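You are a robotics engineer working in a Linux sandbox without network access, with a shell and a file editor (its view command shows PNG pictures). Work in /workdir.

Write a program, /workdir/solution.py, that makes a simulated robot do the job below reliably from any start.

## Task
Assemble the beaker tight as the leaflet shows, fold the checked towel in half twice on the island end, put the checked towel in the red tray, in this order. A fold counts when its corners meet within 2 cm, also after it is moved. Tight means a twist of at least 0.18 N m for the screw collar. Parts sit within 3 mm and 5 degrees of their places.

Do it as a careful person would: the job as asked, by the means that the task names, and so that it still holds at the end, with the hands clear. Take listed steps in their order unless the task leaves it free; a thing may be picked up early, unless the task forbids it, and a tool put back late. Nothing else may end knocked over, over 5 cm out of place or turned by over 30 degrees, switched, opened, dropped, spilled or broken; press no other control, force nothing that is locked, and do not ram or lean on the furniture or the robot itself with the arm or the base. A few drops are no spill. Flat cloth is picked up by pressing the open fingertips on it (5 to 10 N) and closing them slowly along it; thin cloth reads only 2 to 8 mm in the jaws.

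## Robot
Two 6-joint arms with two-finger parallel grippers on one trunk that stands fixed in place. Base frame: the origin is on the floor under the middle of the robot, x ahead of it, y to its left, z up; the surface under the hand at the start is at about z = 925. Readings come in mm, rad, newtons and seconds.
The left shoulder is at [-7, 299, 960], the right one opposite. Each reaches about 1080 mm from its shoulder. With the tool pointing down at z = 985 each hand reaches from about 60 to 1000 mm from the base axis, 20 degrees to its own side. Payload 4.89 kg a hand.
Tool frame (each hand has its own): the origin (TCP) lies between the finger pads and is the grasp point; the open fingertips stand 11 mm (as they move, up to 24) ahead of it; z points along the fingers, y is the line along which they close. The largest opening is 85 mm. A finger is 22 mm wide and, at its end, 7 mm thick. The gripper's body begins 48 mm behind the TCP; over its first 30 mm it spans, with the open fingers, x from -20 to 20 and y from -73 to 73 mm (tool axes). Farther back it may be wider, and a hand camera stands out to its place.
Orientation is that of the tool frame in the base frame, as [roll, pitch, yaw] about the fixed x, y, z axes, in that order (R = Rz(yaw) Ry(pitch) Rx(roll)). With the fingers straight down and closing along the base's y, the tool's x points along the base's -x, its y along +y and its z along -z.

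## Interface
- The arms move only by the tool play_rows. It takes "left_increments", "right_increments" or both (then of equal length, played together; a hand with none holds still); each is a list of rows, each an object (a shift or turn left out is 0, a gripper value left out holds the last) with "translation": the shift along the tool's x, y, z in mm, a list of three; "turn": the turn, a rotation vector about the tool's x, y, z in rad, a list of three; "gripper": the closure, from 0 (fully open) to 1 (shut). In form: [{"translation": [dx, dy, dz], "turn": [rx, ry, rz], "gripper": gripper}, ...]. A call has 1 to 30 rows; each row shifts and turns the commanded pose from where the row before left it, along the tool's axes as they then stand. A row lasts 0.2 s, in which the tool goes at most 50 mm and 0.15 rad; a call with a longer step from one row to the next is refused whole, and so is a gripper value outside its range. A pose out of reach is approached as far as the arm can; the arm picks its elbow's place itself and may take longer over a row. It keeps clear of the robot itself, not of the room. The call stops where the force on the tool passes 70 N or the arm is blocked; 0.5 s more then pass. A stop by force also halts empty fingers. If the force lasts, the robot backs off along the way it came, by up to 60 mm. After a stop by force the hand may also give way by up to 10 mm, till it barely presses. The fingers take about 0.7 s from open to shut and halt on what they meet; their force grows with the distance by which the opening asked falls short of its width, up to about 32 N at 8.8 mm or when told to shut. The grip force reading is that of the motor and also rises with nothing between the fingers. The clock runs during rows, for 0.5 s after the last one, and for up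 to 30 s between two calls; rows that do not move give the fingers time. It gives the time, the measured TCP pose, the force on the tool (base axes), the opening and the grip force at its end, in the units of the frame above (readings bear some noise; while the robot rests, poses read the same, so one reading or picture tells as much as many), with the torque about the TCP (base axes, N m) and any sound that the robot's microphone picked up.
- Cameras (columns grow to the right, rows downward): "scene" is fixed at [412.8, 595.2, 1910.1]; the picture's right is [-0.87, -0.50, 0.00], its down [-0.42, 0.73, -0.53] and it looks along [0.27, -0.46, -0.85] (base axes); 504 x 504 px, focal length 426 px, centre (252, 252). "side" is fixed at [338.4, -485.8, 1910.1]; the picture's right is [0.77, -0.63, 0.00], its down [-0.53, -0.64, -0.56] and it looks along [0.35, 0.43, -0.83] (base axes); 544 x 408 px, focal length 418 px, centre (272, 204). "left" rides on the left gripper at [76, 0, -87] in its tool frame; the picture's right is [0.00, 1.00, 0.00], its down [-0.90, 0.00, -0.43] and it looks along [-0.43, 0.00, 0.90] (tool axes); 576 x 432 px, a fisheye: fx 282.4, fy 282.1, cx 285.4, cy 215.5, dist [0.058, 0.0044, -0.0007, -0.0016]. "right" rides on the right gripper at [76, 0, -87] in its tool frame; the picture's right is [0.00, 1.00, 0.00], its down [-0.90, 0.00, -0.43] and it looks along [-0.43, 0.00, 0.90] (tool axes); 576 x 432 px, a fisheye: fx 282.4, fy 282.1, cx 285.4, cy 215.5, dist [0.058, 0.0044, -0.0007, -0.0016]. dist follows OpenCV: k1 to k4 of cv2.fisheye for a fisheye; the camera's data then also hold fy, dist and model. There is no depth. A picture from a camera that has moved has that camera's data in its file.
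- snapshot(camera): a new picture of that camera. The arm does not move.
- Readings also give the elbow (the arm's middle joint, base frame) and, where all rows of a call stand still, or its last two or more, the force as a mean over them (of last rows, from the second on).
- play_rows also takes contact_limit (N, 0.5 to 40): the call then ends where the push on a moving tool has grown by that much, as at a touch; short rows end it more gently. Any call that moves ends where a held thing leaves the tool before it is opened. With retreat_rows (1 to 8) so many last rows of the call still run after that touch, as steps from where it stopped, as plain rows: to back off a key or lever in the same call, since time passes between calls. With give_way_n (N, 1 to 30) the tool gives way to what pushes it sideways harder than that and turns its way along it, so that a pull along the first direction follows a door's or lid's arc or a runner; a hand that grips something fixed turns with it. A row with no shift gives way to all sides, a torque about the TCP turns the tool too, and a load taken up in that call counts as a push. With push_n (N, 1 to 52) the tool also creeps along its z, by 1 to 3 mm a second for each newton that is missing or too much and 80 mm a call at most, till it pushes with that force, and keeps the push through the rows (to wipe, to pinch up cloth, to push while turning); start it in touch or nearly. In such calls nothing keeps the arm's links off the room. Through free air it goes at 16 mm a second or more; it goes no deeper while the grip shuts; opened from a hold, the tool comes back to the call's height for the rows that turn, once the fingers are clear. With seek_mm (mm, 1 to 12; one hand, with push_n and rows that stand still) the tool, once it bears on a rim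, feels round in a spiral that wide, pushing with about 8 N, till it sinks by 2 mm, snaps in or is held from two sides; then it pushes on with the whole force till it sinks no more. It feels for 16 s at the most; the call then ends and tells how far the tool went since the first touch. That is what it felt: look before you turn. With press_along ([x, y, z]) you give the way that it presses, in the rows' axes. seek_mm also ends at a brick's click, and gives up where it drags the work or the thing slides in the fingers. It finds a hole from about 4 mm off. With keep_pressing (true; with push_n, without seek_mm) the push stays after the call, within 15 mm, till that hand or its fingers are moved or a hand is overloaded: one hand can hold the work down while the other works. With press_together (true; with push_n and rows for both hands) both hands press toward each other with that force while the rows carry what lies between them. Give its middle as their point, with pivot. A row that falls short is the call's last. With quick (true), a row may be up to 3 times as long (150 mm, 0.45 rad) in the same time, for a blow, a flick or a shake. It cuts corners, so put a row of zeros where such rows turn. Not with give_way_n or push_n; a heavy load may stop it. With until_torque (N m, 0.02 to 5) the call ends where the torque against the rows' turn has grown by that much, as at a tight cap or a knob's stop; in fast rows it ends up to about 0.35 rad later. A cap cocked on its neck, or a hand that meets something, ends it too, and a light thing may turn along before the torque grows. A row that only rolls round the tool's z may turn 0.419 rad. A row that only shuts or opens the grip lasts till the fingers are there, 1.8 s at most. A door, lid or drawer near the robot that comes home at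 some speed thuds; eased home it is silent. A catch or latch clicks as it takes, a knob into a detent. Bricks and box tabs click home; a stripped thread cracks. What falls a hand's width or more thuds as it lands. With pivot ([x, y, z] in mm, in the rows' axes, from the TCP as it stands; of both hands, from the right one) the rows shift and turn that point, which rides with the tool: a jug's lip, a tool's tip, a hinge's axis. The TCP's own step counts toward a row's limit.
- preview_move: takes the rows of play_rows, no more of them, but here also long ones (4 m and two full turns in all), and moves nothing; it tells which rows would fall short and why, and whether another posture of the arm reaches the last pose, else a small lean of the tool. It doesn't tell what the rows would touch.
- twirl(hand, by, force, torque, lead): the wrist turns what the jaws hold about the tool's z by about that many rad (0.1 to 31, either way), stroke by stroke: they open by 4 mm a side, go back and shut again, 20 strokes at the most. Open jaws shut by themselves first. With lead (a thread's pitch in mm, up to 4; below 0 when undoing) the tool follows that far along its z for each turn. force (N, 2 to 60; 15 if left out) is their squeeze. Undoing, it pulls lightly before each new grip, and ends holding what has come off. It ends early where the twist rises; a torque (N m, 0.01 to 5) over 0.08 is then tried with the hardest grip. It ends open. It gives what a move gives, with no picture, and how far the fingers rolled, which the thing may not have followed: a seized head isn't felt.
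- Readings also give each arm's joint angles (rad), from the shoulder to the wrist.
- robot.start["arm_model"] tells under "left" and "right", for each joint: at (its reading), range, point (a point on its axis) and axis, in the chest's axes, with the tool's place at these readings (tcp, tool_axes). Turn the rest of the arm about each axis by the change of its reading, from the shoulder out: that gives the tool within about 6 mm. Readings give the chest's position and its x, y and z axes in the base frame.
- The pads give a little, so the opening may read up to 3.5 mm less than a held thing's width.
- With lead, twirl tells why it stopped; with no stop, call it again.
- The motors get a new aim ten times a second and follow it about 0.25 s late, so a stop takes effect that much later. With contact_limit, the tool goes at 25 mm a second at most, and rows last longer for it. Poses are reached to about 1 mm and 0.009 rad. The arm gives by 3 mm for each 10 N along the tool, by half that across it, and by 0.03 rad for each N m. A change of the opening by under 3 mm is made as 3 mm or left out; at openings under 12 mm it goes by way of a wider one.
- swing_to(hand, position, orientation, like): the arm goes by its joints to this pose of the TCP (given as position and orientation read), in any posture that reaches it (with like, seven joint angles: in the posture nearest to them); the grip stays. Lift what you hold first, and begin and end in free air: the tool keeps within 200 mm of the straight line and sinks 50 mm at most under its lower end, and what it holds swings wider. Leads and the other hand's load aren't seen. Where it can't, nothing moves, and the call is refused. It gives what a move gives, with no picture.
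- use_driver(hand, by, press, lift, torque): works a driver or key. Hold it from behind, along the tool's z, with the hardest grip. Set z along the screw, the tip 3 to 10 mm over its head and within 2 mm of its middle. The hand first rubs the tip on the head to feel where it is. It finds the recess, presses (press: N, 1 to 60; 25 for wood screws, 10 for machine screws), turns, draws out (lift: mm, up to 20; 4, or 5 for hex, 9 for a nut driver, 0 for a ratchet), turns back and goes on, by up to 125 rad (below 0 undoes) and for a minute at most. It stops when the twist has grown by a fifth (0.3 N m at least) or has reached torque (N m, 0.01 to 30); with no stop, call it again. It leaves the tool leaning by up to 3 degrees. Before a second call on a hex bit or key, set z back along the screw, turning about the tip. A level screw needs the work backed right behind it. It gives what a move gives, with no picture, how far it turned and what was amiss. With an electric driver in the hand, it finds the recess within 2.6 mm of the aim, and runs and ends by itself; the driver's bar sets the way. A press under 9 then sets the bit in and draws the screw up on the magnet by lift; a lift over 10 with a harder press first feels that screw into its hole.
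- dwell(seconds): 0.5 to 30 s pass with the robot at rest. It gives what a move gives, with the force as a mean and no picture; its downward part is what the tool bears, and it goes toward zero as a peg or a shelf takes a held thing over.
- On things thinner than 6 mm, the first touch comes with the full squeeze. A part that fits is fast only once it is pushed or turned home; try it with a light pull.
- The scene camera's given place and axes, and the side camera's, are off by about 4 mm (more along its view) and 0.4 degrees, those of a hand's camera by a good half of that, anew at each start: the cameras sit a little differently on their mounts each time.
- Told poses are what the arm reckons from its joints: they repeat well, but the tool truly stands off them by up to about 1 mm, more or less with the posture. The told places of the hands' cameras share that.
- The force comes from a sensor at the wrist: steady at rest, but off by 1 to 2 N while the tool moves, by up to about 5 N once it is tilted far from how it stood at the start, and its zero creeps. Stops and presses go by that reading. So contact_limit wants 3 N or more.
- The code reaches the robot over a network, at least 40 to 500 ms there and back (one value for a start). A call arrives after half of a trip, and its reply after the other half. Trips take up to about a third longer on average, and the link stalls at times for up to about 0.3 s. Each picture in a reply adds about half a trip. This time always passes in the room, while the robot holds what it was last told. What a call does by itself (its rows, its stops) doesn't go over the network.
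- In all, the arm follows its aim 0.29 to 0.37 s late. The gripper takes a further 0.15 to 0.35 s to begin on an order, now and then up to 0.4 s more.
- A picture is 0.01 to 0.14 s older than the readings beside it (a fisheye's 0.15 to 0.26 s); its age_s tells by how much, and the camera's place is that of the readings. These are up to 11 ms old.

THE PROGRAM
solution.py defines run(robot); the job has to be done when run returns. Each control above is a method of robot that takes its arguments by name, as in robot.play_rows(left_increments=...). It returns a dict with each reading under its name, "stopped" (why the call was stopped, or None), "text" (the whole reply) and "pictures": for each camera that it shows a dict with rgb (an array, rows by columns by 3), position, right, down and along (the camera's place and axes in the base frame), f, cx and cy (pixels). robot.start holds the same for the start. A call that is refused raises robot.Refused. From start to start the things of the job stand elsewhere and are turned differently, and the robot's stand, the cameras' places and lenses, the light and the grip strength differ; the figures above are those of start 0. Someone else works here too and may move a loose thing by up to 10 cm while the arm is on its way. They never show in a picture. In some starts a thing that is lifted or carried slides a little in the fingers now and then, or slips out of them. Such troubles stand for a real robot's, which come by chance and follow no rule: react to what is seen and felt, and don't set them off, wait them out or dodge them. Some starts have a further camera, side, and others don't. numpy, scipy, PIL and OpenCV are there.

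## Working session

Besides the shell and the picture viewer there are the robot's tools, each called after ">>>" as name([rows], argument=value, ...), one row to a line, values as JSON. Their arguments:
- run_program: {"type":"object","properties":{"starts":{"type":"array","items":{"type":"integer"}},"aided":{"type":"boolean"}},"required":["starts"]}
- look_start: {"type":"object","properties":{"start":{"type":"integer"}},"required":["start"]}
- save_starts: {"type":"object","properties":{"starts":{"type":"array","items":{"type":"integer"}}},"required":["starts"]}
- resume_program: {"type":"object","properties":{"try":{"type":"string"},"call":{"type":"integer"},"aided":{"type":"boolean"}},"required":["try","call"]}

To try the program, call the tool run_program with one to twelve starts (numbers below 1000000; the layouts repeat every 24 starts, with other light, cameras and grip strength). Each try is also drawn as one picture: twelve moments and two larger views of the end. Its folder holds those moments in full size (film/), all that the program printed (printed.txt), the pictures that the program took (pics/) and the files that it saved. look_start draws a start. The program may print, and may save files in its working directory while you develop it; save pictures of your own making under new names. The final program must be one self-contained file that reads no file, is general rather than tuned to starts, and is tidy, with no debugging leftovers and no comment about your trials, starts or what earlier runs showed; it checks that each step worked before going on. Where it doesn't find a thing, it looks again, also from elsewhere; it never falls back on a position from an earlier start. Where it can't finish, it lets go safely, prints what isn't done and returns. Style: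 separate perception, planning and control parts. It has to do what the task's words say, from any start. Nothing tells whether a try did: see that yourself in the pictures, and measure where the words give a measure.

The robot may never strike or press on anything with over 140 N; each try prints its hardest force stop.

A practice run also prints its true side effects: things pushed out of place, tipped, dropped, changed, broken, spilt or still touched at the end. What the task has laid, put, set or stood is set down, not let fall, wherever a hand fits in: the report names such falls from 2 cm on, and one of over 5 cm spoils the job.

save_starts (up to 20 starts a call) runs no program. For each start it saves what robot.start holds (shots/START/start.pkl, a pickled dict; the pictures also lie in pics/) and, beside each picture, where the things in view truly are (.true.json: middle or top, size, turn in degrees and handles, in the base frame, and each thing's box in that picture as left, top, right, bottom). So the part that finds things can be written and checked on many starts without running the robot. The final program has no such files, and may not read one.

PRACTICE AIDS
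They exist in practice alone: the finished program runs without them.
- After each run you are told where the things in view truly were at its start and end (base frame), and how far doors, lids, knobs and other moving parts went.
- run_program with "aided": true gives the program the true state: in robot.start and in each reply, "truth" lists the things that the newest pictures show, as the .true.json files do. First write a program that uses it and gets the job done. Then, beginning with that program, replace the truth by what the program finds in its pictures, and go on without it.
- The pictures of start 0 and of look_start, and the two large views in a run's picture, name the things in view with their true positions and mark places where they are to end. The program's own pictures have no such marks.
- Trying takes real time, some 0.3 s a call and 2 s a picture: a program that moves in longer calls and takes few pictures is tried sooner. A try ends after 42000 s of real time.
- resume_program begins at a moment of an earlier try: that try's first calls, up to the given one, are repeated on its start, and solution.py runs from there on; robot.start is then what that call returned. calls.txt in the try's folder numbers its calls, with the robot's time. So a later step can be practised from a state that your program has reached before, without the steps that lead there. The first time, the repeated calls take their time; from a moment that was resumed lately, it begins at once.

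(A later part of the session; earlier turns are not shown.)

```bash
cd /workdir && cat dev/src/b3_flat.py dev/src/c2_folds.py dev/src/d0_hand.py
```

```text
@dataclass
class Quad:
    """Four corners on the island, anticlockwise from the near right one."""
    corners: np.ndarray

    @property
    def centre(self):
        return self.corners.mean(axis=0)

    @property
    def forward(self):
        return unit(self.corners[1] + self.corners[2] - self.corners[0] - self.corners[3])

    @property
    def leftward(self):
        return np.cross(Z, self.forward)

    @property
    def size(self):
        sides = norm(np.roll(self.corners, -1, axis=0) - self.corners)
        return (sides[:2] + sides[2:]) / 2

    def corner_toward(self, way):
        return self.corners[np.argmax((self.corners - self.centre) @ way)]

    def outside(self, points):
        """How far the points lie outside; below 0 inside."""
        sides = np.roll(self.corners, -1, axis=0) - self.corners
        return np.max([(points - corner) @ unit(np.cross(side, Z)) for corner, side in zip(self.corners, sides)], axis=0)


class PlanView:
    """The island from above at one height, put together from several views."""

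    def __init__(self, views, z, cell=2.0, low=(220, -850), high=(1120, 700)):
        self.views, self.z, self.cell = views, z, cell
        xs, ys = np.arange(low[0], high[0], cell), np.arange(low[1], high[1], cell)
        self.places = np.stack(np.broadcast_arrays(xs[:, None], ys[None], z), axis=-1).astype(np.float32)
        self.uv = [view.project(self.places) for view in views]
        self.seen = np.array([sample(view.sees(), uv) > 0.5 for view, uv in zip(views, self.uv)])

    def where(self, test):
        """The cells that pass the test in most of the views that show them."""
        votes = np.array([sample(np.float32(test(view)), uv) for view, uv in zip(self.views, self.uv)])
        return np.uint8((votes * self.seen).sum(axis=0) > 0.51 * self.seen.sum(axis=0))

    def tidied(self, mask, operation, width):
        disc = cv2.getStructuringElement(cv2.MORPH_ELLIPSE, (int(width / self.cell) | 1,) * 2)
        return cv2.morphologyEx(mask, operation, disc, borderType=cv2.BORDER_CONSTANT, borderValue=0)

    @staticmethod
    def largest(mask):
        labels, count = ndimage.label(mask)
        return labels == np.bincount(labels.ravel())[1:].argmax() + 1 if count else np.zeros(mask.shape, bool)

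    def rectangle(self, mask):
        corners = cv2.boxPoints(cv2.minAreaRect(np.ascontiguousarray(self.places[mask][:, :2])))
        offsets = corners - corners.mean(axis=0)
        corners = corners[np.argsort(np.arctan2(offsets[:, 1], offsets[:, 0]))]
        first = np.argmin([(corners[k] + corners[k - 1])[0] - (corners[k - 2] + corners[k - 3])[0] for k in range(4)])
        return Quad(np.c_[np.roll(corners, -first, axis=0), np.full(4, self.z)])


BOARD_TOP = TABLE + 12
TRAY_RIM = TABLE + 35
TRAY_SIZE = (214, 294)
TOWEL_SIZE = np.array([297.0, 417.0])


def find_board(views):
    plan = PlanView(views, BOARD_TOP)
    wood = plan.where(lambda view: (np.abs(view.red - view.blue - 0.55) < 0.22) & (view.blue < -0.2) & (view.red > 0.08))
    wood = plan.tidied(wood, cv2.MORPH_OPEN, 10) > 0
    if plan.largest(wood).sum() * plan.cell ** 2 < 20000:
        return None
    core = plan.rectangle(plan.largest(wood))
    longer = Quad(core.corners + np.outer([-70, 70, 70, -70], core.forward))
    return plan.rectangle(wood & (longer.outside(plan.places) < 0))


def find_clutter(views):
    """Points on the heap of orange cloth beside the board."""
    plan = PlanView(views, TABLE + 25, 8.0)
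    heap = plan.tidied(plan.where(lambda view: (view.red > 0.28) & (view.blue < -0.4)), cv2.MORPH_OPEN, 24)
    return plan.places[plan.tidied(heap, cv2.MORPH_ERODE, 24) > 0] + 20 * Z


def find_edge(view):
    """The x of the island's near edge in front of the robot, or None. The camera has to be over the island."""
    plan = PlanView([view], TABLE, 1.0, (150, -220), (view.camera.p[0] + 20, 220))
    colour = cv2.GaussianBlur(sample(view.colour, plan.uv[0]), (0, 0), 1.5)
    bare = sample(np.float32((np.hypot(view.red, view.blue) < 0.1) & (np.abs(view.light) < 0.45)), plan.uv[0])
    inside, outside = (np.roll(ndimage.uniform_filter1d(bare, 24, axis=0), shift, axis=0) for shift in (-17, 17))
    cloth = plan.tidied(plan.tidied(stripes_in(plan), cv2.MORPH_CLOSE, 44), cv2.MORPH_DILATE, 12)
    seen = ndimage.minimum_filter1d(plan.seen[0] & (cloth == 0), 25, axis=0)
    steps = np.minimum(norm(np.gradient(colour, axis=0)), 0.03) * np.maximum(inside - 0.7 * outside, 0) * seen
    scores = (steps.sum(axis=1) / np.maximum(seen.sum(axis=1), 150))[:-40]
    rim = np.flatnonzero(scores > 0.7 * scores.max(initial=0))
    return float(plan.places[rim[rim > rim.max() - 12], 0, 0].mean()) if scores.max(initial=0) > 0.008 else None


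def long_axis(quad):
    """The way along the longer sides that leads away from the robot."""
    axis = quad.forward if quad.size[0] > quad.size[1] else quad.leftward
    return axis * np.sign(axis[0])


def find_tray(views, way=None):
    """The tray's rim. Where a way along it is given, the end in that way may be hidden."""
    plan = PlanView(views, TRAY_RIM)
    red = plan.tidied(plan.where(lambda view: (view.red > 0.3) & (view.blue > -0.3 * view.red)), cv2.MORPH_OPEN, 4)
    red = plan.largest(plan.tidied(red, cv2.MORPH_CLOSE, 10))
    if red.sum() * plan.cell ** 2 < 8000:
        return None
    tray = plan.rectangle(red)
    if way is not None:
        axis = max((tray.forward, tray.leftward, -tray.forward, -tray.leftward), key=lambda axis: axis @ way)
        runs = tray.corners @ axis
        tray = Quad(tray.corners + np.outer((runs > runs.mean()) * (TRAY_SIZE[1] - np.ptp(runs)), axis))
    return tray if np.abs(np.sort(tray.size) - TRAY_SIZE).max() < 18 else None


@dataclass
class Cloth(Quad):
    """The towel's outline. fill is the share of the four corners' area that it covers, stray what lies outside."""
    fill: float
    stray: float
    whole: bool

    @property
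    def folds(self):
        """How often it is folded in half: 0, 1 or 2; None where it lies otherwise."""
        if self.fill > 0.92 and self.stray < 16:
            for folds, size in enumerate((self.size, self.size * [2, 1], np.sort(self.size) * 2)):
                if np.all(size < TOWEL_SIZE + 24) and np.all(size > TOWEL_SIZE - (24, 24, 46)[folds]):
                    return folds
        return None


def stripes_in(plan):
    """The cells that show the towel's green stripes."""
    green = plan.where(lambda view: (np.minimum(-view.red, -view.blue) > 0.13) & (view.light > -0.9) & (view.blue > -0.6))
    return plan.tidied(green, cv2.MORPH_OPEN, 3)


def find_corner(views, corner, ways, lengths):
    """The towel's corner near a supposed one, or None. Its two edges run off the given ways, flat for such lengths."""
    plan = PlanView(views, corner[2], 1.0, corner - 200, corner + 200)
    runs = (plan.places[stripes_in(plan) > 0] - corner) @ np.transpose(ways)
    runs = runs[np.all((runs > -30) & (runs < lengths), axis=1)]
    flat = [np.sort(runs[runs[:, 1 - k] > 30, k]) for k in (0, 1)]
    if min(map(len, flat)) < 200:
        return None
    shift = np.array([side[8] - 1 for side in flat])
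    return corner + shift @ np.array(ways) if np.abs(shift).max() < 20 else None


def find_towel(views, rises=(2, 7, 12)):
    """The towel's outline, at that height over the island at which the views agree best on its stripes."""
    plans = [PlanView(views, TABLE + rise, 1.5) for rise in rises]
    plan, stripes = max(((plan, stripes_in(plan)) for plan in plans), key=lambda pair: pair[1].sum())
    cloth = plan.largest(plan.tidied(stripes, cv2.MORPH_CLOSE, 44))
    if cloth.sum() * plan.cell ** 2 < 8000:
        return None
    frame, points = plan.rectangle(cloth), plan.places[cloth & (stripes > 0)]
    lines = []
    for start, end in zip(frame.corners, np.roll(frame.corners, -1, axis=0)):
        along = unit(end - start)
        out = np.cross(along, Z)
        u, v = (points - start) @ along, (points - start) @ out
        bins = np.int32(u / norm(end - start) * max(3, int(norm(end - start) / 38)) * 0.999)
        ends = np.array([(u[bins == k][v[bins == k].argmax()], v[bins == k].max()) for k in np.unique(bins)])
        slopes = [(b[1] - a[1]) / (b[0] - a[0]) for a in ends for b in ends if b[0] > a[0] + 25]
        slope = np.clip(np.median(slopes or [0]), -0.4, 0.4)
        offset = np.median(ends[:, 1] - slope * ends[:, 0]) + plan.cell / 2
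        normal = out - slope * along
        lines.append(np.r_[normal[:2], normal @ (start + offset * out)])
    pairs = [np.array([lines[k - 1], lines[k]]) for k in range(4)]
    quad = Quad(np.array([at_height(np.linalg.solve(pair[:, :2], pair[:, 2]), plan.z) for pair in pairs]))
    depth = quad.outside(plan.places)
    return Cloth(quad.corners, cloth[depth < -12].sum() / max(1, np.sum(depth < -12)), max(0.0, np.percentile(depth[cloth], 99.9)),
                 plan.seen.any(axis=0)[np.abs(depth) < 8].mean() > 0.97)



def tips_at(point, height, inward, side, lean=0.0):
    """The tool pose with the shut fingertips at a height over a point, closing along inward.

    The camera is on the left (side 1) or the right (side -1) as seen along inward; a lean lowers the outer finger.
    """
    left = np.cross(Z, inward)
    R = turned(-lean * left) @ np.c_[side * left, np.cross(-Z, side * left), -Z]
    return Pose(at_height(point, TABLE + height) - tip_ahead(0) * R[:, 2], R)


def tips_of(tool):
    return at_height(tool(tip_ahead(0) * Z), TABLE)


@dataclass
class Pinch:
    """Where a hand takes the towel: by an edge, so far along it from a corner, with the outer finger just outside."""
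    corner: np.ndarray
    inward: np.ndarray
    along: np.ndarray
    inset: float
    side: int
    opening: float
    layers: int

    def __post_init__(self):
        self.thickness = 0.5 + 0.6 * self.layers

    @property
    def taken(self):
        """How much cloth lies between the fingers."""
        return self.opening - 4

    @property
    def point(self):
        return self.corner + self.inset * self.along + self.taken * self.inward

    def pose(self, height, ahead=0.0):
        return tips_at(self.point + ahead * self.inward, height, self.inward, self.side)

    def astride(self, height, opening=None):
        """The pose with the inner fingertip over the point, and the outer one lower by the cloth's thickness."""
        opening = opening or self.opening
        R = tips_at(self.point, 0, self.inward, self.side, self.thickness / max(opening, 30)).R
        inner = R @ [0, np.sign(R[:, 1] @ self.inward) * opening / 2, tip_ahead(self.opening)]
        return Pose(at_height(self.point, TABLE + height) - inner, R)


def rising(length):
    """The first half of a fold's arc as (way, height) pairs, for so long a run of cloth from the fingers."""
    return length * np.array([(0.04, 0.19), (0.22, 0.36), (0.5, 0.444)])


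def landing(length, height):
    """The second half of the arc, the way counted from its end."""
    return [(-0.225 * length, 0.265 * length), (-15, height + 18), (0, height)]


STACK_DIAGONAL = norm(TOWEL_SIZE) / 2
OVERHANG = 40.0


def edge_place(centre, edge):
    """Where the folded towel's middle is to lie, so that a corner stands out over the island's edge."""
    return np.array([edge + STACK_DIAGONAL / 2 - OVERHANG, np.clip(centre[1], -60, 5), TABLE])


def sliding(start, goal, turn):
    """Tool poses that take the folded towel from one place to another; it is turned before it nears the edge."""
    between = goal + min(max(start[0] - goal[0], 0), 60) * X
    poses = []
    for a, b, yaws in ((start, between, (-turn / 2, turn / 2)), (between, goal, (turn / 2, turn / 2))):
        count = int(max(norm(b - a) / 9, abs(yaws[1] - yaws[0]) / 0.08)) + 2
        poses += [Pose(at_height(place, TABLE + tip_ahead(WIDEST)), pointing_down(yaw))
                  for place, yaw in zip(np.linspace(a, b, count), np.linspace(*yaws, count))]
    return poses


def by_faces(tip, yaw, pitch, opening=0.0):
    """The tool pose with the upper fingertip at a place, and the fingers pitched forward, one over the other."""
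    R = pointing_down(yaw, pitch) @ turned(-np.pi / 2 * Z)
    return Pose(tip - R @ [0, np.sign(R[:, 1] @ heading(yaw)) * opening / 2, tip_ahead(opening)], R)


class Transfer:
    """The way of the folded towel into the tray. It hangs by its four corners, and is laid down along its diagonal."""

    LIFTING = [(0, 0.13, 0.96), (0.3, 0.62, 0.7), (0.7, 1.0, 0.35), (0.85, 1.3, 0.35)]
    LAYING = [(1, 1.3, 0.35), (1, 1.07, 0.35), (0.845, 0.94, 0.35), (0.44, 0.64, 0.47), (0.1, 0.29, 0.47), (0, 0.055, 0.47)]

    def __init__(self, hold, corner):
        self.hold, self.inset = hold, norm((hold - corner)[:2])
        self.length = STACK_DIAGONAL - self.inset

    def poses(self, stages, foot, yaw, arm):
        """Tool poses for stages of a way, a height (both as shares of the hanging length) and a least pitch."""
        poses = []
        for way, height, pitch in stages:
            tip = at_height(foot, TABLE) + self.length * (way * heading(yaw) + height * Z)
            options = [by_faces(tip, yaw, more) for more in np.arange(pitch, 1.3, 0.1)]
            poses.append(next((pose for pose in options if arm.solve(pose, 0.08) is not None), None))
        if None in poses:
            raise Trouble('a place for the towel is out of reach')
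        return poses

    def lifting(self, arm):
        return self.poses(self.LIFTING, self.hold, 0.0, arm)

    def laying(self, tray, arm):
        along = long_axis(tray)
        yaw = np.arctan2(along[1], along[0]) - np.arctan2(*TOWEL_SIZE)
        foot = tray.centre - (STACK_DIAGONAL / 2 - self.inset) * heading(yaw) + 5 * along
        return self.poses(self.LAYING, foot, yaw + 0.06, arm)


# ======================================================================================================
# Control
# ======================================================================================================

STILL = {}


def closure(opening):
    return float(np.clip(1 - opening / WIDEST, 0, 1))


def rows_along(poses):
    return [{'translation': (a.R.T @ (b.p - a.p)).tolist(), 'turn': rotvec(a.R.T @ b.R).tolist()}
            for a, b in zip(poses, poses[1:])]


class Rig:
    """The robot: both hands, and its latest readings."""

    def __init__(self, robot):
        self.robot, self.reading, self.sounds = robot, robot.start, ''
        self.left, self.right = Hand(self, 'left'), Hand(self, 'right')

    def calibrate(self):
        self.left.calibrate(Pose(np.array([430.0, 330, 1230]), pointing_down(0, 0.15)))
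        self.right.calibrate(Pose(np.array([470.0, -330, 1230]), pointing_down(0, 0.15)))

    def play(self, rows, **options):
        """Play rows, given by hand. Tells whether they ran to their end."""
        for first in range(0, max(map(len, rows.values())), 30):
            chunks = {hand.side + '_increments': some[first:first + 30] for hand, some in rows.items()}
            try:
                self.reading = self.robot.play_rows(**chunks, **options)
            except self.robot.Refused as refusal:
                raise Trouble(f'a move was refused: {refusal}') from refusal
            self.sounds += ' '.join(line for line in self.reading['text'].splitlines() if line.startswith('heard'))
            if self.reading['stopped']:
                return False
        return True

    def follow(self, ways, step=45.0, **options):
        """Take hands through equally long lists of poses, in straight lines and in time with each other."""
        paths = {hand: [hand.pose] for hand in ways}
        for goals in zip(*ways.values()):
            legs = [(path[-1], goal) for path, goal in zip(paths.values(), goals)]
            count = max(max(norm(b.p - a.p) / step, norm(rotvec(a.R.T @ b.R)) / 0.12) for a, b in legs) // 1 + 1
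            for path, (a, b) in zip(paths.values(), legs):
                path += [a.toward(b, share) for share in np.arange(1, count + 1) / count]
        return self.play({hand: rows_along(path) + [STILL] for hand, path in paths.items()}, **options)

    def set_openings(self, hands, opening):
        self.play({hand: [{'gripper': closure(opening)}] for hand in hands})


class Hand:
    """One arm with its gripper and its camera."""

    def __init__(self, rig, side):
        self.rig, self.side, self.arm = rig, side, ArmModel(rig.reading, side)
        self.mount = self.cast = None

    def read(self, name):
        return np.array(self.rig.reading[f'{self.side}_{name}'], float)

    @property
    def pose(self):
        return Pose(self.read('position'), Rotation.from_euler('xyz', self.read('orientation')).as_matrix())

    @property
    def opening(self):
        return float(self.read('grip_width'))

    @property
    def joints(self):
        return self.read('joint angles')[self.arm.used]

    def tipping(self, way):
        """How much more the fingertip on that side bears than the other one."""
        moment = 1000 * self.read('moment') - np.cross(tip_ahead(self.opening) * self.pose.axis, self.read('ft_force'))
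        return float(moment @ np.cross(way, Z)) / (self.opening / 2 + 3)

    def play(self, rows, **options):
        return self.rig.play({self: rows}, **options)

    def move(self, *poses, step=45.0, **options):
        return self.rig.follow({self: poses}, step, **options)

    def rise(self, distance):
        return self.move(self.pose.shifted(distance * Z), step=20)

    def trim(self, goal):
        """Take up what a move has left over."""
        for _ in range(3):
            if norm(goal.p - self.pose.p) > 0.3 or norm(rotvec(goal.R.T @ self.pose.R)) > 0.004:
                self.move(goal)

    def travel(self, goal, height=0.0, step=45.0):
        """Go to a pose by way of a height, turning the way that the joints allow and coming down slowly."""
        start, ends = self.pose, (self.joints, self.arm.solve(goal, 0.05))
        if ends[1] is None:
            raise Trouble('a pose is out of reach')
        first, last = (at_height(pose.p, max(pose.p[2], height)) for pose in (start, goal))
        while last[2] > goal.p[2] and self.arm.solve(Pose(last, goal.R), 0.05) is None:
            last = last + 15 * unit(at_height(self.arm.points[0] - last, 0))
        turning = np.abs(ends[1] - ends[0])[[0, -1]].sum() + angle_between(start.axis, goal.axis)
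        shares = np.linspace(0, 1, int(max(norm(last - first) / step, turning / 0.13)) + 2)
        turns = [Rotation.from_matrix(self.arm.forward(ends[0] + s * (ends[1] - ends[0]))[0].R) for s in shares]
        across = [Pose(first + s * (last - first), R.as_matrix()) for s, R in zip(shares[1:-1], turns[1:-1])]
        count = int(norm(last - goal.p) / (18 if lean_of(goal) < 0.7 else 10)) + 2
        down = [Pose(place, goal.R) for place in np.linspace(last, goal.p, count)]
        if not self.move(Pose(first, start.R), *across, *down, step=step):
            raise Trouble('a move was stopped: ' + self.rig.reading['stopped'])

    def go(self, goal, obstacles, carried=None, step=45.0, least=0.0):
        """Travel to a pose over whatever stands in the way; carried are the points of a load, in the tool frame."""
        bodies = [hand_points(self.opening), WRIST] + ([] if carried is None else [carried])
        self.travel(goal, max(least, *(cruising_height(self.pose, goal, body, obstacles) for body in bodies)), step)

    def press(self, force, count=6):
        """Press straight down, for so many rows. The push stays on until the next one changes it."""
        self.play([STILL] * count, push_n=force, press_along=list(self.pose.R.T @ -Z))

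    def ease(self):
        self.press(1, 8)

    def set_opening(self, opening):
        self.rig.set_openings([self], opening)

    def look(self):
        self.play([STILL])
        picture = self.rig.robot.snapshot(camera=self.side)['pictures'][self.side]
        return View(picture, self.pose, self.opening, self.mount, self.cast)

    def calibrate(self, goal):
        """Learn the camera's mounting and colours, over the bare island."""
        self.set_opening(WIDEST)
        for back in (0, 40, 80):
            self.travel(goal.shifted(-back * X), self.pose.p[2])
            view = self.look()
            mount, support = calibrate(view)
            if support > 0.6:
                self.mount, self.cast = mount, view.cast
                return
        raise Trouble(f'the {self.side} camera does not show its fingers')
```

```bash
cd /workdir && cat dev/src/b0_shapes.py dev/src/c0_arm.py dev/src/c1_grips.py
```

```text
# ======================================================================================================
# Shapes: the gripper and the things of the job, each as a list of convex pieces
# ======================================================================================================

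WIDEST = 85.2
PAD_HALF_WIDTH = 11.0
PAD_THICKNESS = 7.0


def tip_ahead(opening):
    """How far the fingertips stand ahead of the TCP."""
    return float(np.interp(opening, [15, 36, 58, 72, 85], [24, 23, 20, 16.5, 10.5]))


def box(xs, ys, zs):
    return np.array([[x, y, z] for x in xs for y in ys for z in zs], float)


def gripper_pieces(opening):
    """The fingers, their links and the palm, in the tool frame."""
    gap, tip = opening / 2, tip_ahead(opening)
    pieces = [box([-30, 30], [-42, 42], [-60, -78])]
    for side in (-1, 1):
        root = box([-14, 14], side * np.array([gap - 1, gap + 16]), [tip - 39])
        pieces += [box([-PAD_HALF_WIDTH, PAD_HALF_WIDTH], side * np.array([gap, gap + PAD_THICKNESS]), [tip - 38, tip]),
                   box([-8, 8], side * np.array([gap, gap + 13]), [tip - 38, tip - 7]),
                   np.vstack([root, box([-20, 20], side * np.array([0.8 * gap, 0.4 * gap + 50]), [-46]),
                              box([-20, 20], side * np.array([10, 73]), [-68])])]
    return pieces


def hand_points(*openings):
    """Points that span the gripper at these openings, with its wrist and its camera."""
    return np.vstack([box([-42, 100], [-42, 42], [-160, -62]), *(np.vstack(gripper_pieces(one)) for one in openings)])


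def circle(radius, z, count=32):
    turn = np.linspace(0, 2 * np.pi, count, endpoint=False)
    return np.c_[radius * np.cos(turn), radius * np.sin(turn), np.full(count, z)]


WRIST = circle(145, -242)


def lathe(*profile):
    return [np.vstack([circle(*a), circle(*b)]) for a, b in zip(profile, profile[1:]) if a[1] != b[1]]


def rod(path, radius):
    """A round rod along a path that lies in the x-z plane."""
    path, section = np.array(path, float), circle(radius, 0, 12)
    across = np.cross(unit(np.gradient(path, axis=0)), Y)
    rims = [point + section[:, :1] * side + section[:, 1:2] * Y for point, side in zip(path, across)]
    return [np.vstack(pair) for pair in zip(rims, rims[1:])]


def band(inner, outer, top, bottom):
    corners = np.stack([circle(r, z) for r in (inner, outer) for z in (top, bottom)], axis=1)
    return [np.vstack([corners[k - 1], corners[k]]) for k in range(len(corners))]


def handle_path(side):
    bend = [(43 + 14 * np.sin(a), -18.5 + 14 * np.cos(a)) for a in np.linspace(0, np.pi / 2, 4)]
    return [(side * r, 0, z) for r, z in [(29, -4.5), (39, -4.5), *bend, (56.7, -25), (56.4, -49)]]


@dataclass(eq=False)
class Shape:
    """A rigid thing. Its origin is the middle of its top, its z axis points up when it stands.

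    tilts are those at which it stands or leans, toppled those at which it may lie after a fall (degrees).
    sure is the share of its outline that pictures have to confirm.
    """
    name: str
    tint: str
    pieces: list
    tilts: tuple = (0,)
    toppled: tuple = ()
    round: bool = True
    hole: float = 0.0
    sure: float = 0.42

    def __post_init__(self):
        self.points = np.unique(np.vstack(self.pieces).round(3), axis=0)
        self.height = -self.points[:, 2].min()
        self.middle = np.array([0, 0, -self.height / 2])


CUP = Shape('cup', 'teal', lathe((22.7, 0), (23.2, -20.5), (27, -20.5), (27.9, -23), (27.7, -50), (27.2, -78),
                                 (26.6, -104), (25.8, -107)), toppled=(89,), sure=0.3)
RING = Shape('handle ring', 'yellow', band(24.3, 30, 0, -8.5) + rod(handle_path(-1), 4.5) + rod(handle_path(1), 4.5),
             tilts=(0, 55), toppled=(180,), round=False)
SPOUT = Shape('spout', 'white', lathe((5.5, 0), (7.1, -2), (7.25, -17), (12, -22), (14.5, -29.5), (22.5, -29.5),
                                      (22.5, -32), (19.3, -32), (18.2, -40)), tilts=(0, 33), toppled=(62, 119))
COLLAR = Shape('screw collar', 'teal', lathe((26.1, 0), (26.4, -7), (28.8, -7), (28.8, -21.5)),
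               tilts=(0, 19), toppled=(90, 180), hole=15.2)
COVER = Shape('cover', 'clear', lathe((19, 0), (24.3, -3), (27.3, -8), (27.9, -14), (28, -44)),
              tilts=(0, 19), toppled=(90, 180))
POST = Shape('post', 'white', lathe((24, 0), (26, -2), (25.8, -53)))

# The heights of the parts' tops over that of the cup: as they are put on, and of the collar once it is tight.
SEATS = {RING: -12.0, SPOUT: 32.0, COLLAR: 13.5, COVER: 47.0}
MOUTHS = {RING: (24.0, 8.5, 20.5), SPOUT: (-18.2, 40, 8), COLLAR: (23.5, 21.5, 9), COVER: (26.5, 44, 7)}
TIGHT_COLLAR = 9.0
RING_ON_POST = 13.0
COLLAR_STEP_WIDTH, COLLAR_STEP_HEIGHT = 52.5, 7.0



# ======================================================================================================
# Planning
# ======================================================================================================

class ArmModel:
    """The joints of one arm, to tell beforehand where its tool can go."""

    def __init__(self, start, side):
        model = start['arm_model'][side]
        self.used = norm(np.array(model['axis'])) > 0.5
        chest = Pose(np.array(start['chest position'], float), np.array(start['chest axes'], float).T)
        self.axes = unit(np.array(model['axis'])[self.used] @ chest.R.T)
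        self.points = chest(np.array(model['point'])[self.used])
        self.rest = np.array(model['at'])[self.used]
        self.low, self.high = np.array(model['range'])[self.used].T
        self.tool = Pose(chest(model['tcp']), Rotation.from_euler('xyz', start[side + '_orientation']).as_matrix())

    def forward(self, joints):
        """The tool's pose, and each joint's point and axis."""
        frame, points, axes = Pose(np.zeros(3)), [], []
        for point, axis, angle in zip(self.points, self.axes, joints - self.rest):
            points.append(frame(point))
            axes.append(frame.R @ axis)
            R = turned(axis * angle)
            frame = frame @ Pose(point - R @ point, R)
        return frame @ self.tool, np.array(points), np.array(axes)

    def solve(self, pose, spare=0.2):
        """Joint angles for a pose in the arm's usual posture, or None where they'd come near a limit."""
        joints = self.rest.copy()
        for _ in range(40):
            tool, points, axes = self.forward(joints)
            joints[-1] += axes[-1] @ tool.axis * np.arctan2(tool.R[:, 1] @ pose.R[:, 0] - tool.R[:, 0] @ pose.R[:, 1],
                                                            tool.R[:, 0] @ pose.R[:, 0] + tool.R[:, 1] @ pose.R[:, 1])
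            joints[-1] = (joints[-1] + np.pi) % (2 * np.pi) - np.pi
            tool, points, axes = self.forward(joints)
            error = np.r_[pose.p - tool.p, 300 * rotvec(pose.R @ tool.R.T)]
            if norm(error) < 0.3:
                inside = np.all(joints > self.low + spare) and np.all(joints < self.high - spare)
                return joints if inside else None
            slopes = np.vstack([np.cross(axes, tool.p - points).T, 300 * axes.T])
            step = np.linalg.solve(slopes.T @ slopes + 25 * np.eye(6), slopes.T @ error)
            joints[:-1] = np.clip(joints + step / max(1, 2.5 * np.abs(step).max()), self.low, self.high)[:-1]
            joints[-1] += step[-1]
        return None

    def reaches(self, *poses, obstacles=np.zeros((0, 3))):
        """Whether the arm can take these poses with its wrist clear of the island and of the given points."""
        for pose in poses:
            joints = self.solve(pose)
            if joints is None:
                return False
            wrist = np.vstack([self.forward(joints)[1][3:], pose(WRIST.mean(axis=0))])
            if wrist[:, 2].min() < BOARD_TOP + 65 or norm(wrist[:, None] - obstacles).min(initial=99) < 80:
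                return False
        return True


class Scene:
    """What is known of the things on the island."""

    def __init__(self):
        self.poses = {}
        self.fitted, self.misses = [], []
        self.board = self.tray = None
        self.clutter = np.zeros((0, 3))

    def standing(self, cup):
        """The pose of an upright cup, set to the height of what it stands on."""
        return Pose(at_height(cup.p, CUP.height + (BOARD_TOP if self.board.outside(cup.p) < 0 else TABLE)))

    def note(self, shape, pose):
        """Note where a shape is. The cup takes its parts along, as long as it stands."""
        if shape is CUP:
            if pose.axis[2] > 0.999:
                pose = self.standing(pose)
            else:
                self.fitted.clear()
            for part in self.fitted:
                self.poses[part] = self.poses[part].shifted(pose.p - self.poses[CUP].p)
        self.poses[shape] = pose

    def seat(self, shape, R=np.eye(3)):
        return Pose(self.poses[CUP].p + SEATS[shape] * Z, R)

    def on_cup(self, shape, pose=None):
        pose = pose or self.poses.get(shape)
        return shape in SEATS and CUP in self.poses and pose is not None and norm(pose.p - self.seat(shape).p) < 35

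    def merit(self, shape, pose, support):
        """A pose counts for less where the shape would lean, float over the island or be sunk into it."""
        points = pose(shape.points)
        floating = points[:, 2].min() - self.floor(pose(shape.middle), 3) - RING_ON_POST * (shape is RING)
        sunk = (self.floor(points, -5) - points[:, 2]).max() - 1
        gap = 0 if self.on_cup(shape, pose) else max(floating, sunk)
        leaning = shape.round and 0.13 < angle_between(pose.axis, Z) < 0.8
        return support - np.clip(0.04 * (gap - 3), 0, 0.25) - 0.08 * leaning

    def likeliest(self, shape, fits):
        return max(fits, key=lambda fit: self.merit(shape, *fit), default=(None, 0.0))

    def others(self, *shapes):
        return [(shape, pose) for shape, pose in self.poses.items() if shape not in shapes]

    def hiding(self, shape):
        """The known things that may hide a shape: not those of the beaker, where it lies on top of that."""
        return self.others(shape, CUP, *self.fitted) if self.on_cup(shape) else self.others(shape)

    def obstacles(self, *ignored):
        points = [pose(shape.points * [share, share, 1]) for shape, pose in self.others(*ignored)
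                  for share in ((1, 0.5) if shape.round else (1,))]
        return np.vstack([self.clutter, *points])

    def floor(self, points, margin=5):
        return np.where(self.board.outside(points) < margin, BOARD_TOP, TABLE + 1)

    def free_spot(self, room, *ignored):
        """A place on the bare island with so much room around it, if possible before the board's right corner."""
        wish = at_height(self.board.corners[0] - 110 * X - 10 * Y, TABLE)
        spots, obstacles = grid(wish, 240, 15), self.obstacles(*ignored)[:, :2]
        spots = spots[(spots[:, 0] > wish[0] - 20) & (spots[:, 1] > wish[1] - 125)]
        gaps = np.minimum(norm(spots[:, None, :2] - obstacles).min(axis=1), self.board.outside(spots) + 30)
        return spots[np.argmin(norm(spots - wish) + 10 * np.maximum(room - gaps, 0))]


@dataclass
class Grip:
    """A way to hold a shape: the tool's pose in the shape's frame as it closes, and once the pads have righted it."""
    tool: Pose
    held: Pose
    width: float
    opening: float
    cost: float


def pads_at(point, approach, closing, width):
    """The tool pose that has the point between the pads, 8 mm behind their tips."""
    return Pose(point + (8 - tip_ahead(width)) * approach, np.c_[np.cross(closing, approach), closing, approach])


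def skewed(tool, point, turn):
    return Pose(point, turned(turn)) @ Pose(-point) @ tool


ROUND_GRIPS = {CUP: (55.8, 48), SPOUT: (14.5, 16), COLLAR: (58, 17.5), COVER: (56, 30)}


def round_grips(shape):
    width, deepest = ROUND_GRIPS[shape]
    for turn in np.linspace(-np.pi, np.pi, 24, endpoint=False):
        for pitch in (0, -0.22, 0.22, -0.45, 0.45):
            for less in (0, 3):
                depth = deepest - less - 8 * np.cos(pitch) - 9 * abs(np.sin(pitch))
                tool = pads_at(-depth * Z, turned(pitch * heading(turn)) @ -Z, heading(turn), width)
                for spare in (22, 12):
                    yield Grip(tool, tool, width, width + spare, 3 * abs(pitch) + 0.2 * less + 0.4 * (spare < 20))


def handle_grips():
    """The ring by the bend of a handle; the pads turn the handle into their own plane."""
    for side in (-1, 1):
        bend = np.array([side * 50, 0, -4.5])
        for closing, pitch, depth in product((Y, -Y), (0, 0.25, 0.5), (17, 12, 7)):
            held = pads_at(bend - depth * Z, turned(side * pitch * Y) @ -Z, closing, 9)
            camera_outside = held.R[0, 0] * side > 0
            for skew in (0, -0.2, 0.2, -0.4, 0.4):
                yield Grip(skewed(held, bend, skew * X), held, 9, 24 + 30 * abs(skew),
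                           1.5 * pitch + 0.08 * (17 - depth) + 2 * abs(skew) + 0.5 * camera_outside)


def girth_grips():
    """The ring across its band, between the handles."""
    for turn in np.radians([90, 70, 110, -90, -70, -110]):
        for pitch in (0, -0.2, 0.2, -0.4, 0.4, -0.6, 0.6):
            tool = pads_at(-3 * Z, turned(pitch * heading(turn)) @ -Z, heading(turn), 60)
            for spare in (20, 12):
                yield Grip(tool, tool, 60, 60 + spare, 2.5 + 1.5 * abs(pitch) + abs(np.cos(turn)) + 0.4 * (spare < 20))


def band_grips():
    """The ring by the flat faces of its band: good enough to move it, though not to fit it."""
    turns = np.radians([50, 70, 90, 110, 130, -50, -70, -90, -110, -130])
    for turn, closing, pitch, skew in product(turns, (Z, -Z), (0, -0.35, 0.35), (0, -0.2, 0.2, -0.4, 0.4)):
        point = 27 * heading(turn) - 4.25 * Z
        held = pads_at(point, -heading(turn + pitch), closing, 8.5)
        yield Grip(skewed(held, point, skew * np.cross(Z, heading(turn))), held, 8.5, 28,
                   abs(pitch) + abs(np.cos(turn)) + 4 * abs(skew))


# Where a toppled shape can be gripped: its width there, the place, and what speaks against it.
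WAISTS = {CUP: [(55.5, -50 * Z, 0), (55.5, -34 * Z, 0.2), (55.5, -68 * Z, 0.2)],
          RING: [(9, side * 56.5 * X - 34 * Z, 0) for side in (-1, 1)],
          SPOUT: [(14.5, -9 * Z, 0), (45, -31 * Z, 0.5)], COLLAR: [(58, -16 * Z, 0)], COVER: [(56, -29 * Z, 0)]}


def waist_grips(shape, pose):
    """Grips on a toppled shape that close level, so that the hand can tip it back about the line of closing."""
    if not shape.round:
        lines = [pose.R[:, 0]]
    elif abs(pose.axis[2]) < 0.97:
        lines = [unit(np.cross(Z, pose.axis))]
    else:
        lines = [heading(turn) for turn in np.arange(0, np.pi, 0.4)]
    slants = np.arange(-1.2, 1.25, 0.1)
    for (width, point, cost), line, sign, slant, deeper in product(WAISTS[shape], lines, (1, -1), slants, (5, 0)):
        approach = turned(slant * line) @ unit(line[2] * line - Z)
        tool = pose.inverse() @ pads_at(pose(point) + deeper * approach, approach, sign * line, width)
        if min(clearance(backed_off(tool, back), width + 14, shape.points) for back in (0, 15)) > 2.5:
            yield Grip(tool, tool, width, width + 14, cost + 0.3 * (deeper == 0))


def grips_for(shape):
    return [*handle_grips(), *girth_grips()] if shape is RING else list(round_grips(shape))


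def backed_off(tool, distance):
    return tool.shifted(-distance * tool.axis)


def clearance(tool, opening, obstacles):
    """The gap between the gripper, with its camera, and the nearest of the points."""
    local = tool.inverse()(obstacles[norm(obstacles - tool.p) < 170])
    gap, tip = opening / 2, tip_ahead(opening)
    local[:, 1] = np.abs(local[:, 1])
    blocks = [([-11, gap, -30], [11, gap + 7, tip + 2]), ([-8, gap, -30], [8, gap + 13, tip - 7]),
              ([-16, gap - 1, -40], [16, gap + 18, tip - 39]), ([-20, 0, -160], [20, 0.4 * gap + 52, -44]),
              ([-42, 0, -160], [100, 42, -62])]
    return min(norm(np.maximum(np.maximum(low - local, local - high), 0)).min(initial=99)
               for low, high in np.array(blocks))


def height_over_floor(tool, grip, scene):
    points = tool(hand_points(grip.opening, grip.width))
    return (points[:, 2] - scene.floor(points)).min()


def lean_of(tool):
    return angle_between(tool.axis, -Z)


def grip_cost(grip, tool, scene, obstacles, most_lean=1.1):
    """How awkward a grip is with the tool in that pose; infinite where it would touch something or keeps missing."""
    misses = sum(norm(miss.p - tool.p) < 15 and norm(rotvec(miss.R.T @ tool.R)) < 0.35 for miss in scene.misses)
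    if misses > 1 or lean_of(tool) > most_lean or height_over_floor(tool, grip, scene) < 0.8:
        return np.inf
    gap = min(clearance(backed_off(tool, back), grip.opening, obstacles) for back in (0, 25))
    crowded = (max(0, 14 - gap) / 7) ** 2 if gap > 1.5 else np.inf
    return grip.cost + 0.7 * lean_of(tool) + crowded + 0.15 * (1 + tool.R[0, 0]) + 2 * misses


def cheapest_first(options, cost):
    return [option for price, option in sorted(((cost(one), one) for one in options), key=lambda pair: pair[0]) if price < np.inf]


def workable(tool, arm, obstacles):
    return arm.reaches(tool, backed_off(tool, 70), tool.shifted(70 * Z), obstacles=obstacles)


def choose_grip(shape, pose, grips, scene, arm):
    obstacles = scene.obstacles(shape)
    grips = cheapest_first(grips, lambda grip: grip_cost(grip, pose @ grip.tool, scene, obstacles))
    return next((grip for grip in grips if workable(pose @ grip.tool, arm, obstacles)), None)


def resting(shape, R, spot):
    """The pose in which a shape so turned rests with its middle over a spot."""
    return Pose(spot - at_height(R @ shape.middle, (shape.points @ R[2]).min()), R)


def restings(shape, R, spot):
    """Such poses all round the upright, the least turned ones first."""
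    turns = sorted(np.linspace(-np.pi, np.pi, 16, endpoint=False), key=abs)
    return [resting(shape, turned(turn * Z) @ R, spot) for turn in turns]


def turning(shape, pose, spot, scene, arm):
    """A grip on the ring's band, and a pose to lay it down in, turned so that it can then be taken by a handle."""
    grip = shape is RING and choose_grip(shape, pose, band_grips(), scene, arm)
    for new in restings(shape, pose.R, spot) if grip else []:
        if workable(new @ grip.held, arm, scene.obstacles(shape)) and choose_grip(shape, new, grips_for(shape), scene, arm):
            return grip, new
    return None


def righting(shape, pose, spot, scene, arm):
    """A grip on a toppled shape, and a pose to put it down in: as nearly upright as can be, or else just as it lies."""
    obstacles, options = scene.obstacles(shape), []
    for grip in waist_grips(shape, pose):
        tool = pose @ grip.tool
        cost = grip_cost(grip, tool, scene, obstacles, 1.25)
        for turn in np.arange(-2.4, 2.45, 0.1) if cost < np.inf else []:
            new = resting(shape, turned(turn * tool.R[:, 1]) @ pose.R, spot)
            tilt, leans = angle_between(new.axis, Z), np.array([lean_of(tool), lean_of(new @ grip.tool)])
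            better = tilt < min(1.6, angle_between(pose.axis, Z) - 0.5)
            if leans[1] < 1.25 and (better or abs(turn) < 0.05):
                options.append((cost + (5 * tilt if better else 20) + leans @ leans, grip, new))
    for _, grip, new in cheapest_first(options, lambda option: option[0]):
        if height_over_floor(new @ grip.tool, grip, scene) > 3 and workable(pose @ grip.tool, arm, obstacles):
            for laid in restings(shape, new.R, spot):
                tool = laid @ grip.tool
                if grip_cost(grip, tool, scene, obstacles, 1.25) < 3 and workable(tool, arm, obstacles):
                    return grip, laid
    return None


def upright_turns(shape, held, tool):
    """Upright orientations for a held shape, those first that need the least turning of the tool."""
    if shape is RING:
        options = [turned(turn * Z) for turn in (0, np.pi, 0.5, -0.5, np.pi - 0.5, np.pi + 0.5)]
        return sorted(options, key=lambda R: (abs(R[0, 1]) > 0.1, (R @ held.R.T)[0, 0]))
    upright = turn_onto((tool @ held).axis, Z) @ tool.R @ held.R
    options = [turned(turn * Z) @ upright for turn in np.linspace(-np.pi, np.pi, 16, endpoint=False)]
    return sorted(options, key=lambda R: (R @ held.R.T)[0, 0])


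def hooking(seat, mouth, low):
    """Poses that bring a part in slantwise: its low side passes the rim, draws the cup into line, and it is righted.

    mouth is the radius (below 0 for a plug), how deep that edge lies under the part's top, and how far it goes in.
    """
    radius, depth, entry = mouth
    edge = seat.p + (entry - depth) * Z + abs(radius) * low
    slant = Pose(edge, turned(0.15 * np.cross(Z, low))) @ Pose(-edge) @ seat.shifted(entry * Z)
    out = np.sign(radius) * low
    return (slant.shifted(3.5 * out + 3 * Z), slant.shifted(3.5 * out - 5 * Z),
            slant.shifted(-1.2 * out), seat.shifted(entry * Z - 1.2 * out))


def cruising_height(start, goal, body, obstacles):
    """The TCP's height that takes a body, given as points in the tool frame, over all that lies between two poses."""
    spanned = np.vstack([body @ start.toward(goal, share).R.T for share in np.linspace(0, 1, 5)])
    way, offsets = (goal.p - start.p)[:2], obstacles[:, :2] - start.p[:2]
    aside = norm(offsets - np.outer(np.clip(offsets @ way / (way @ way + 1e-9), 0, 1), way))
    return obstacles[aside < norm(spanned[:, :2]).max() + 15, 2].max(initial=BOARD_TOP) + 18 - spanned[:, 2].min()


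def looking_at(target, yaw, distance, mount, arm, pitch=0.0, above=0.07):
    """A tool pose within reach from which the camera has the target by that angle above the picture's middle."""
    sight = mount.R @ unit([0, -np.tan(above), 1])
    for share, more in [(1, 0), (1, 0.15), (0.7, 0.3), (0.4, 0.45), (0, 0.6)]:
        R = pointing_down(share * yaw, pitch + more)
        tool = Pose(target - R @ (distance * sight + mount.p), R)
        if arm.reaches(tool, tool.shifted(20 * Z)):
            return tool
    raise Trouble('a place that has to be looked at is out of reach')
```

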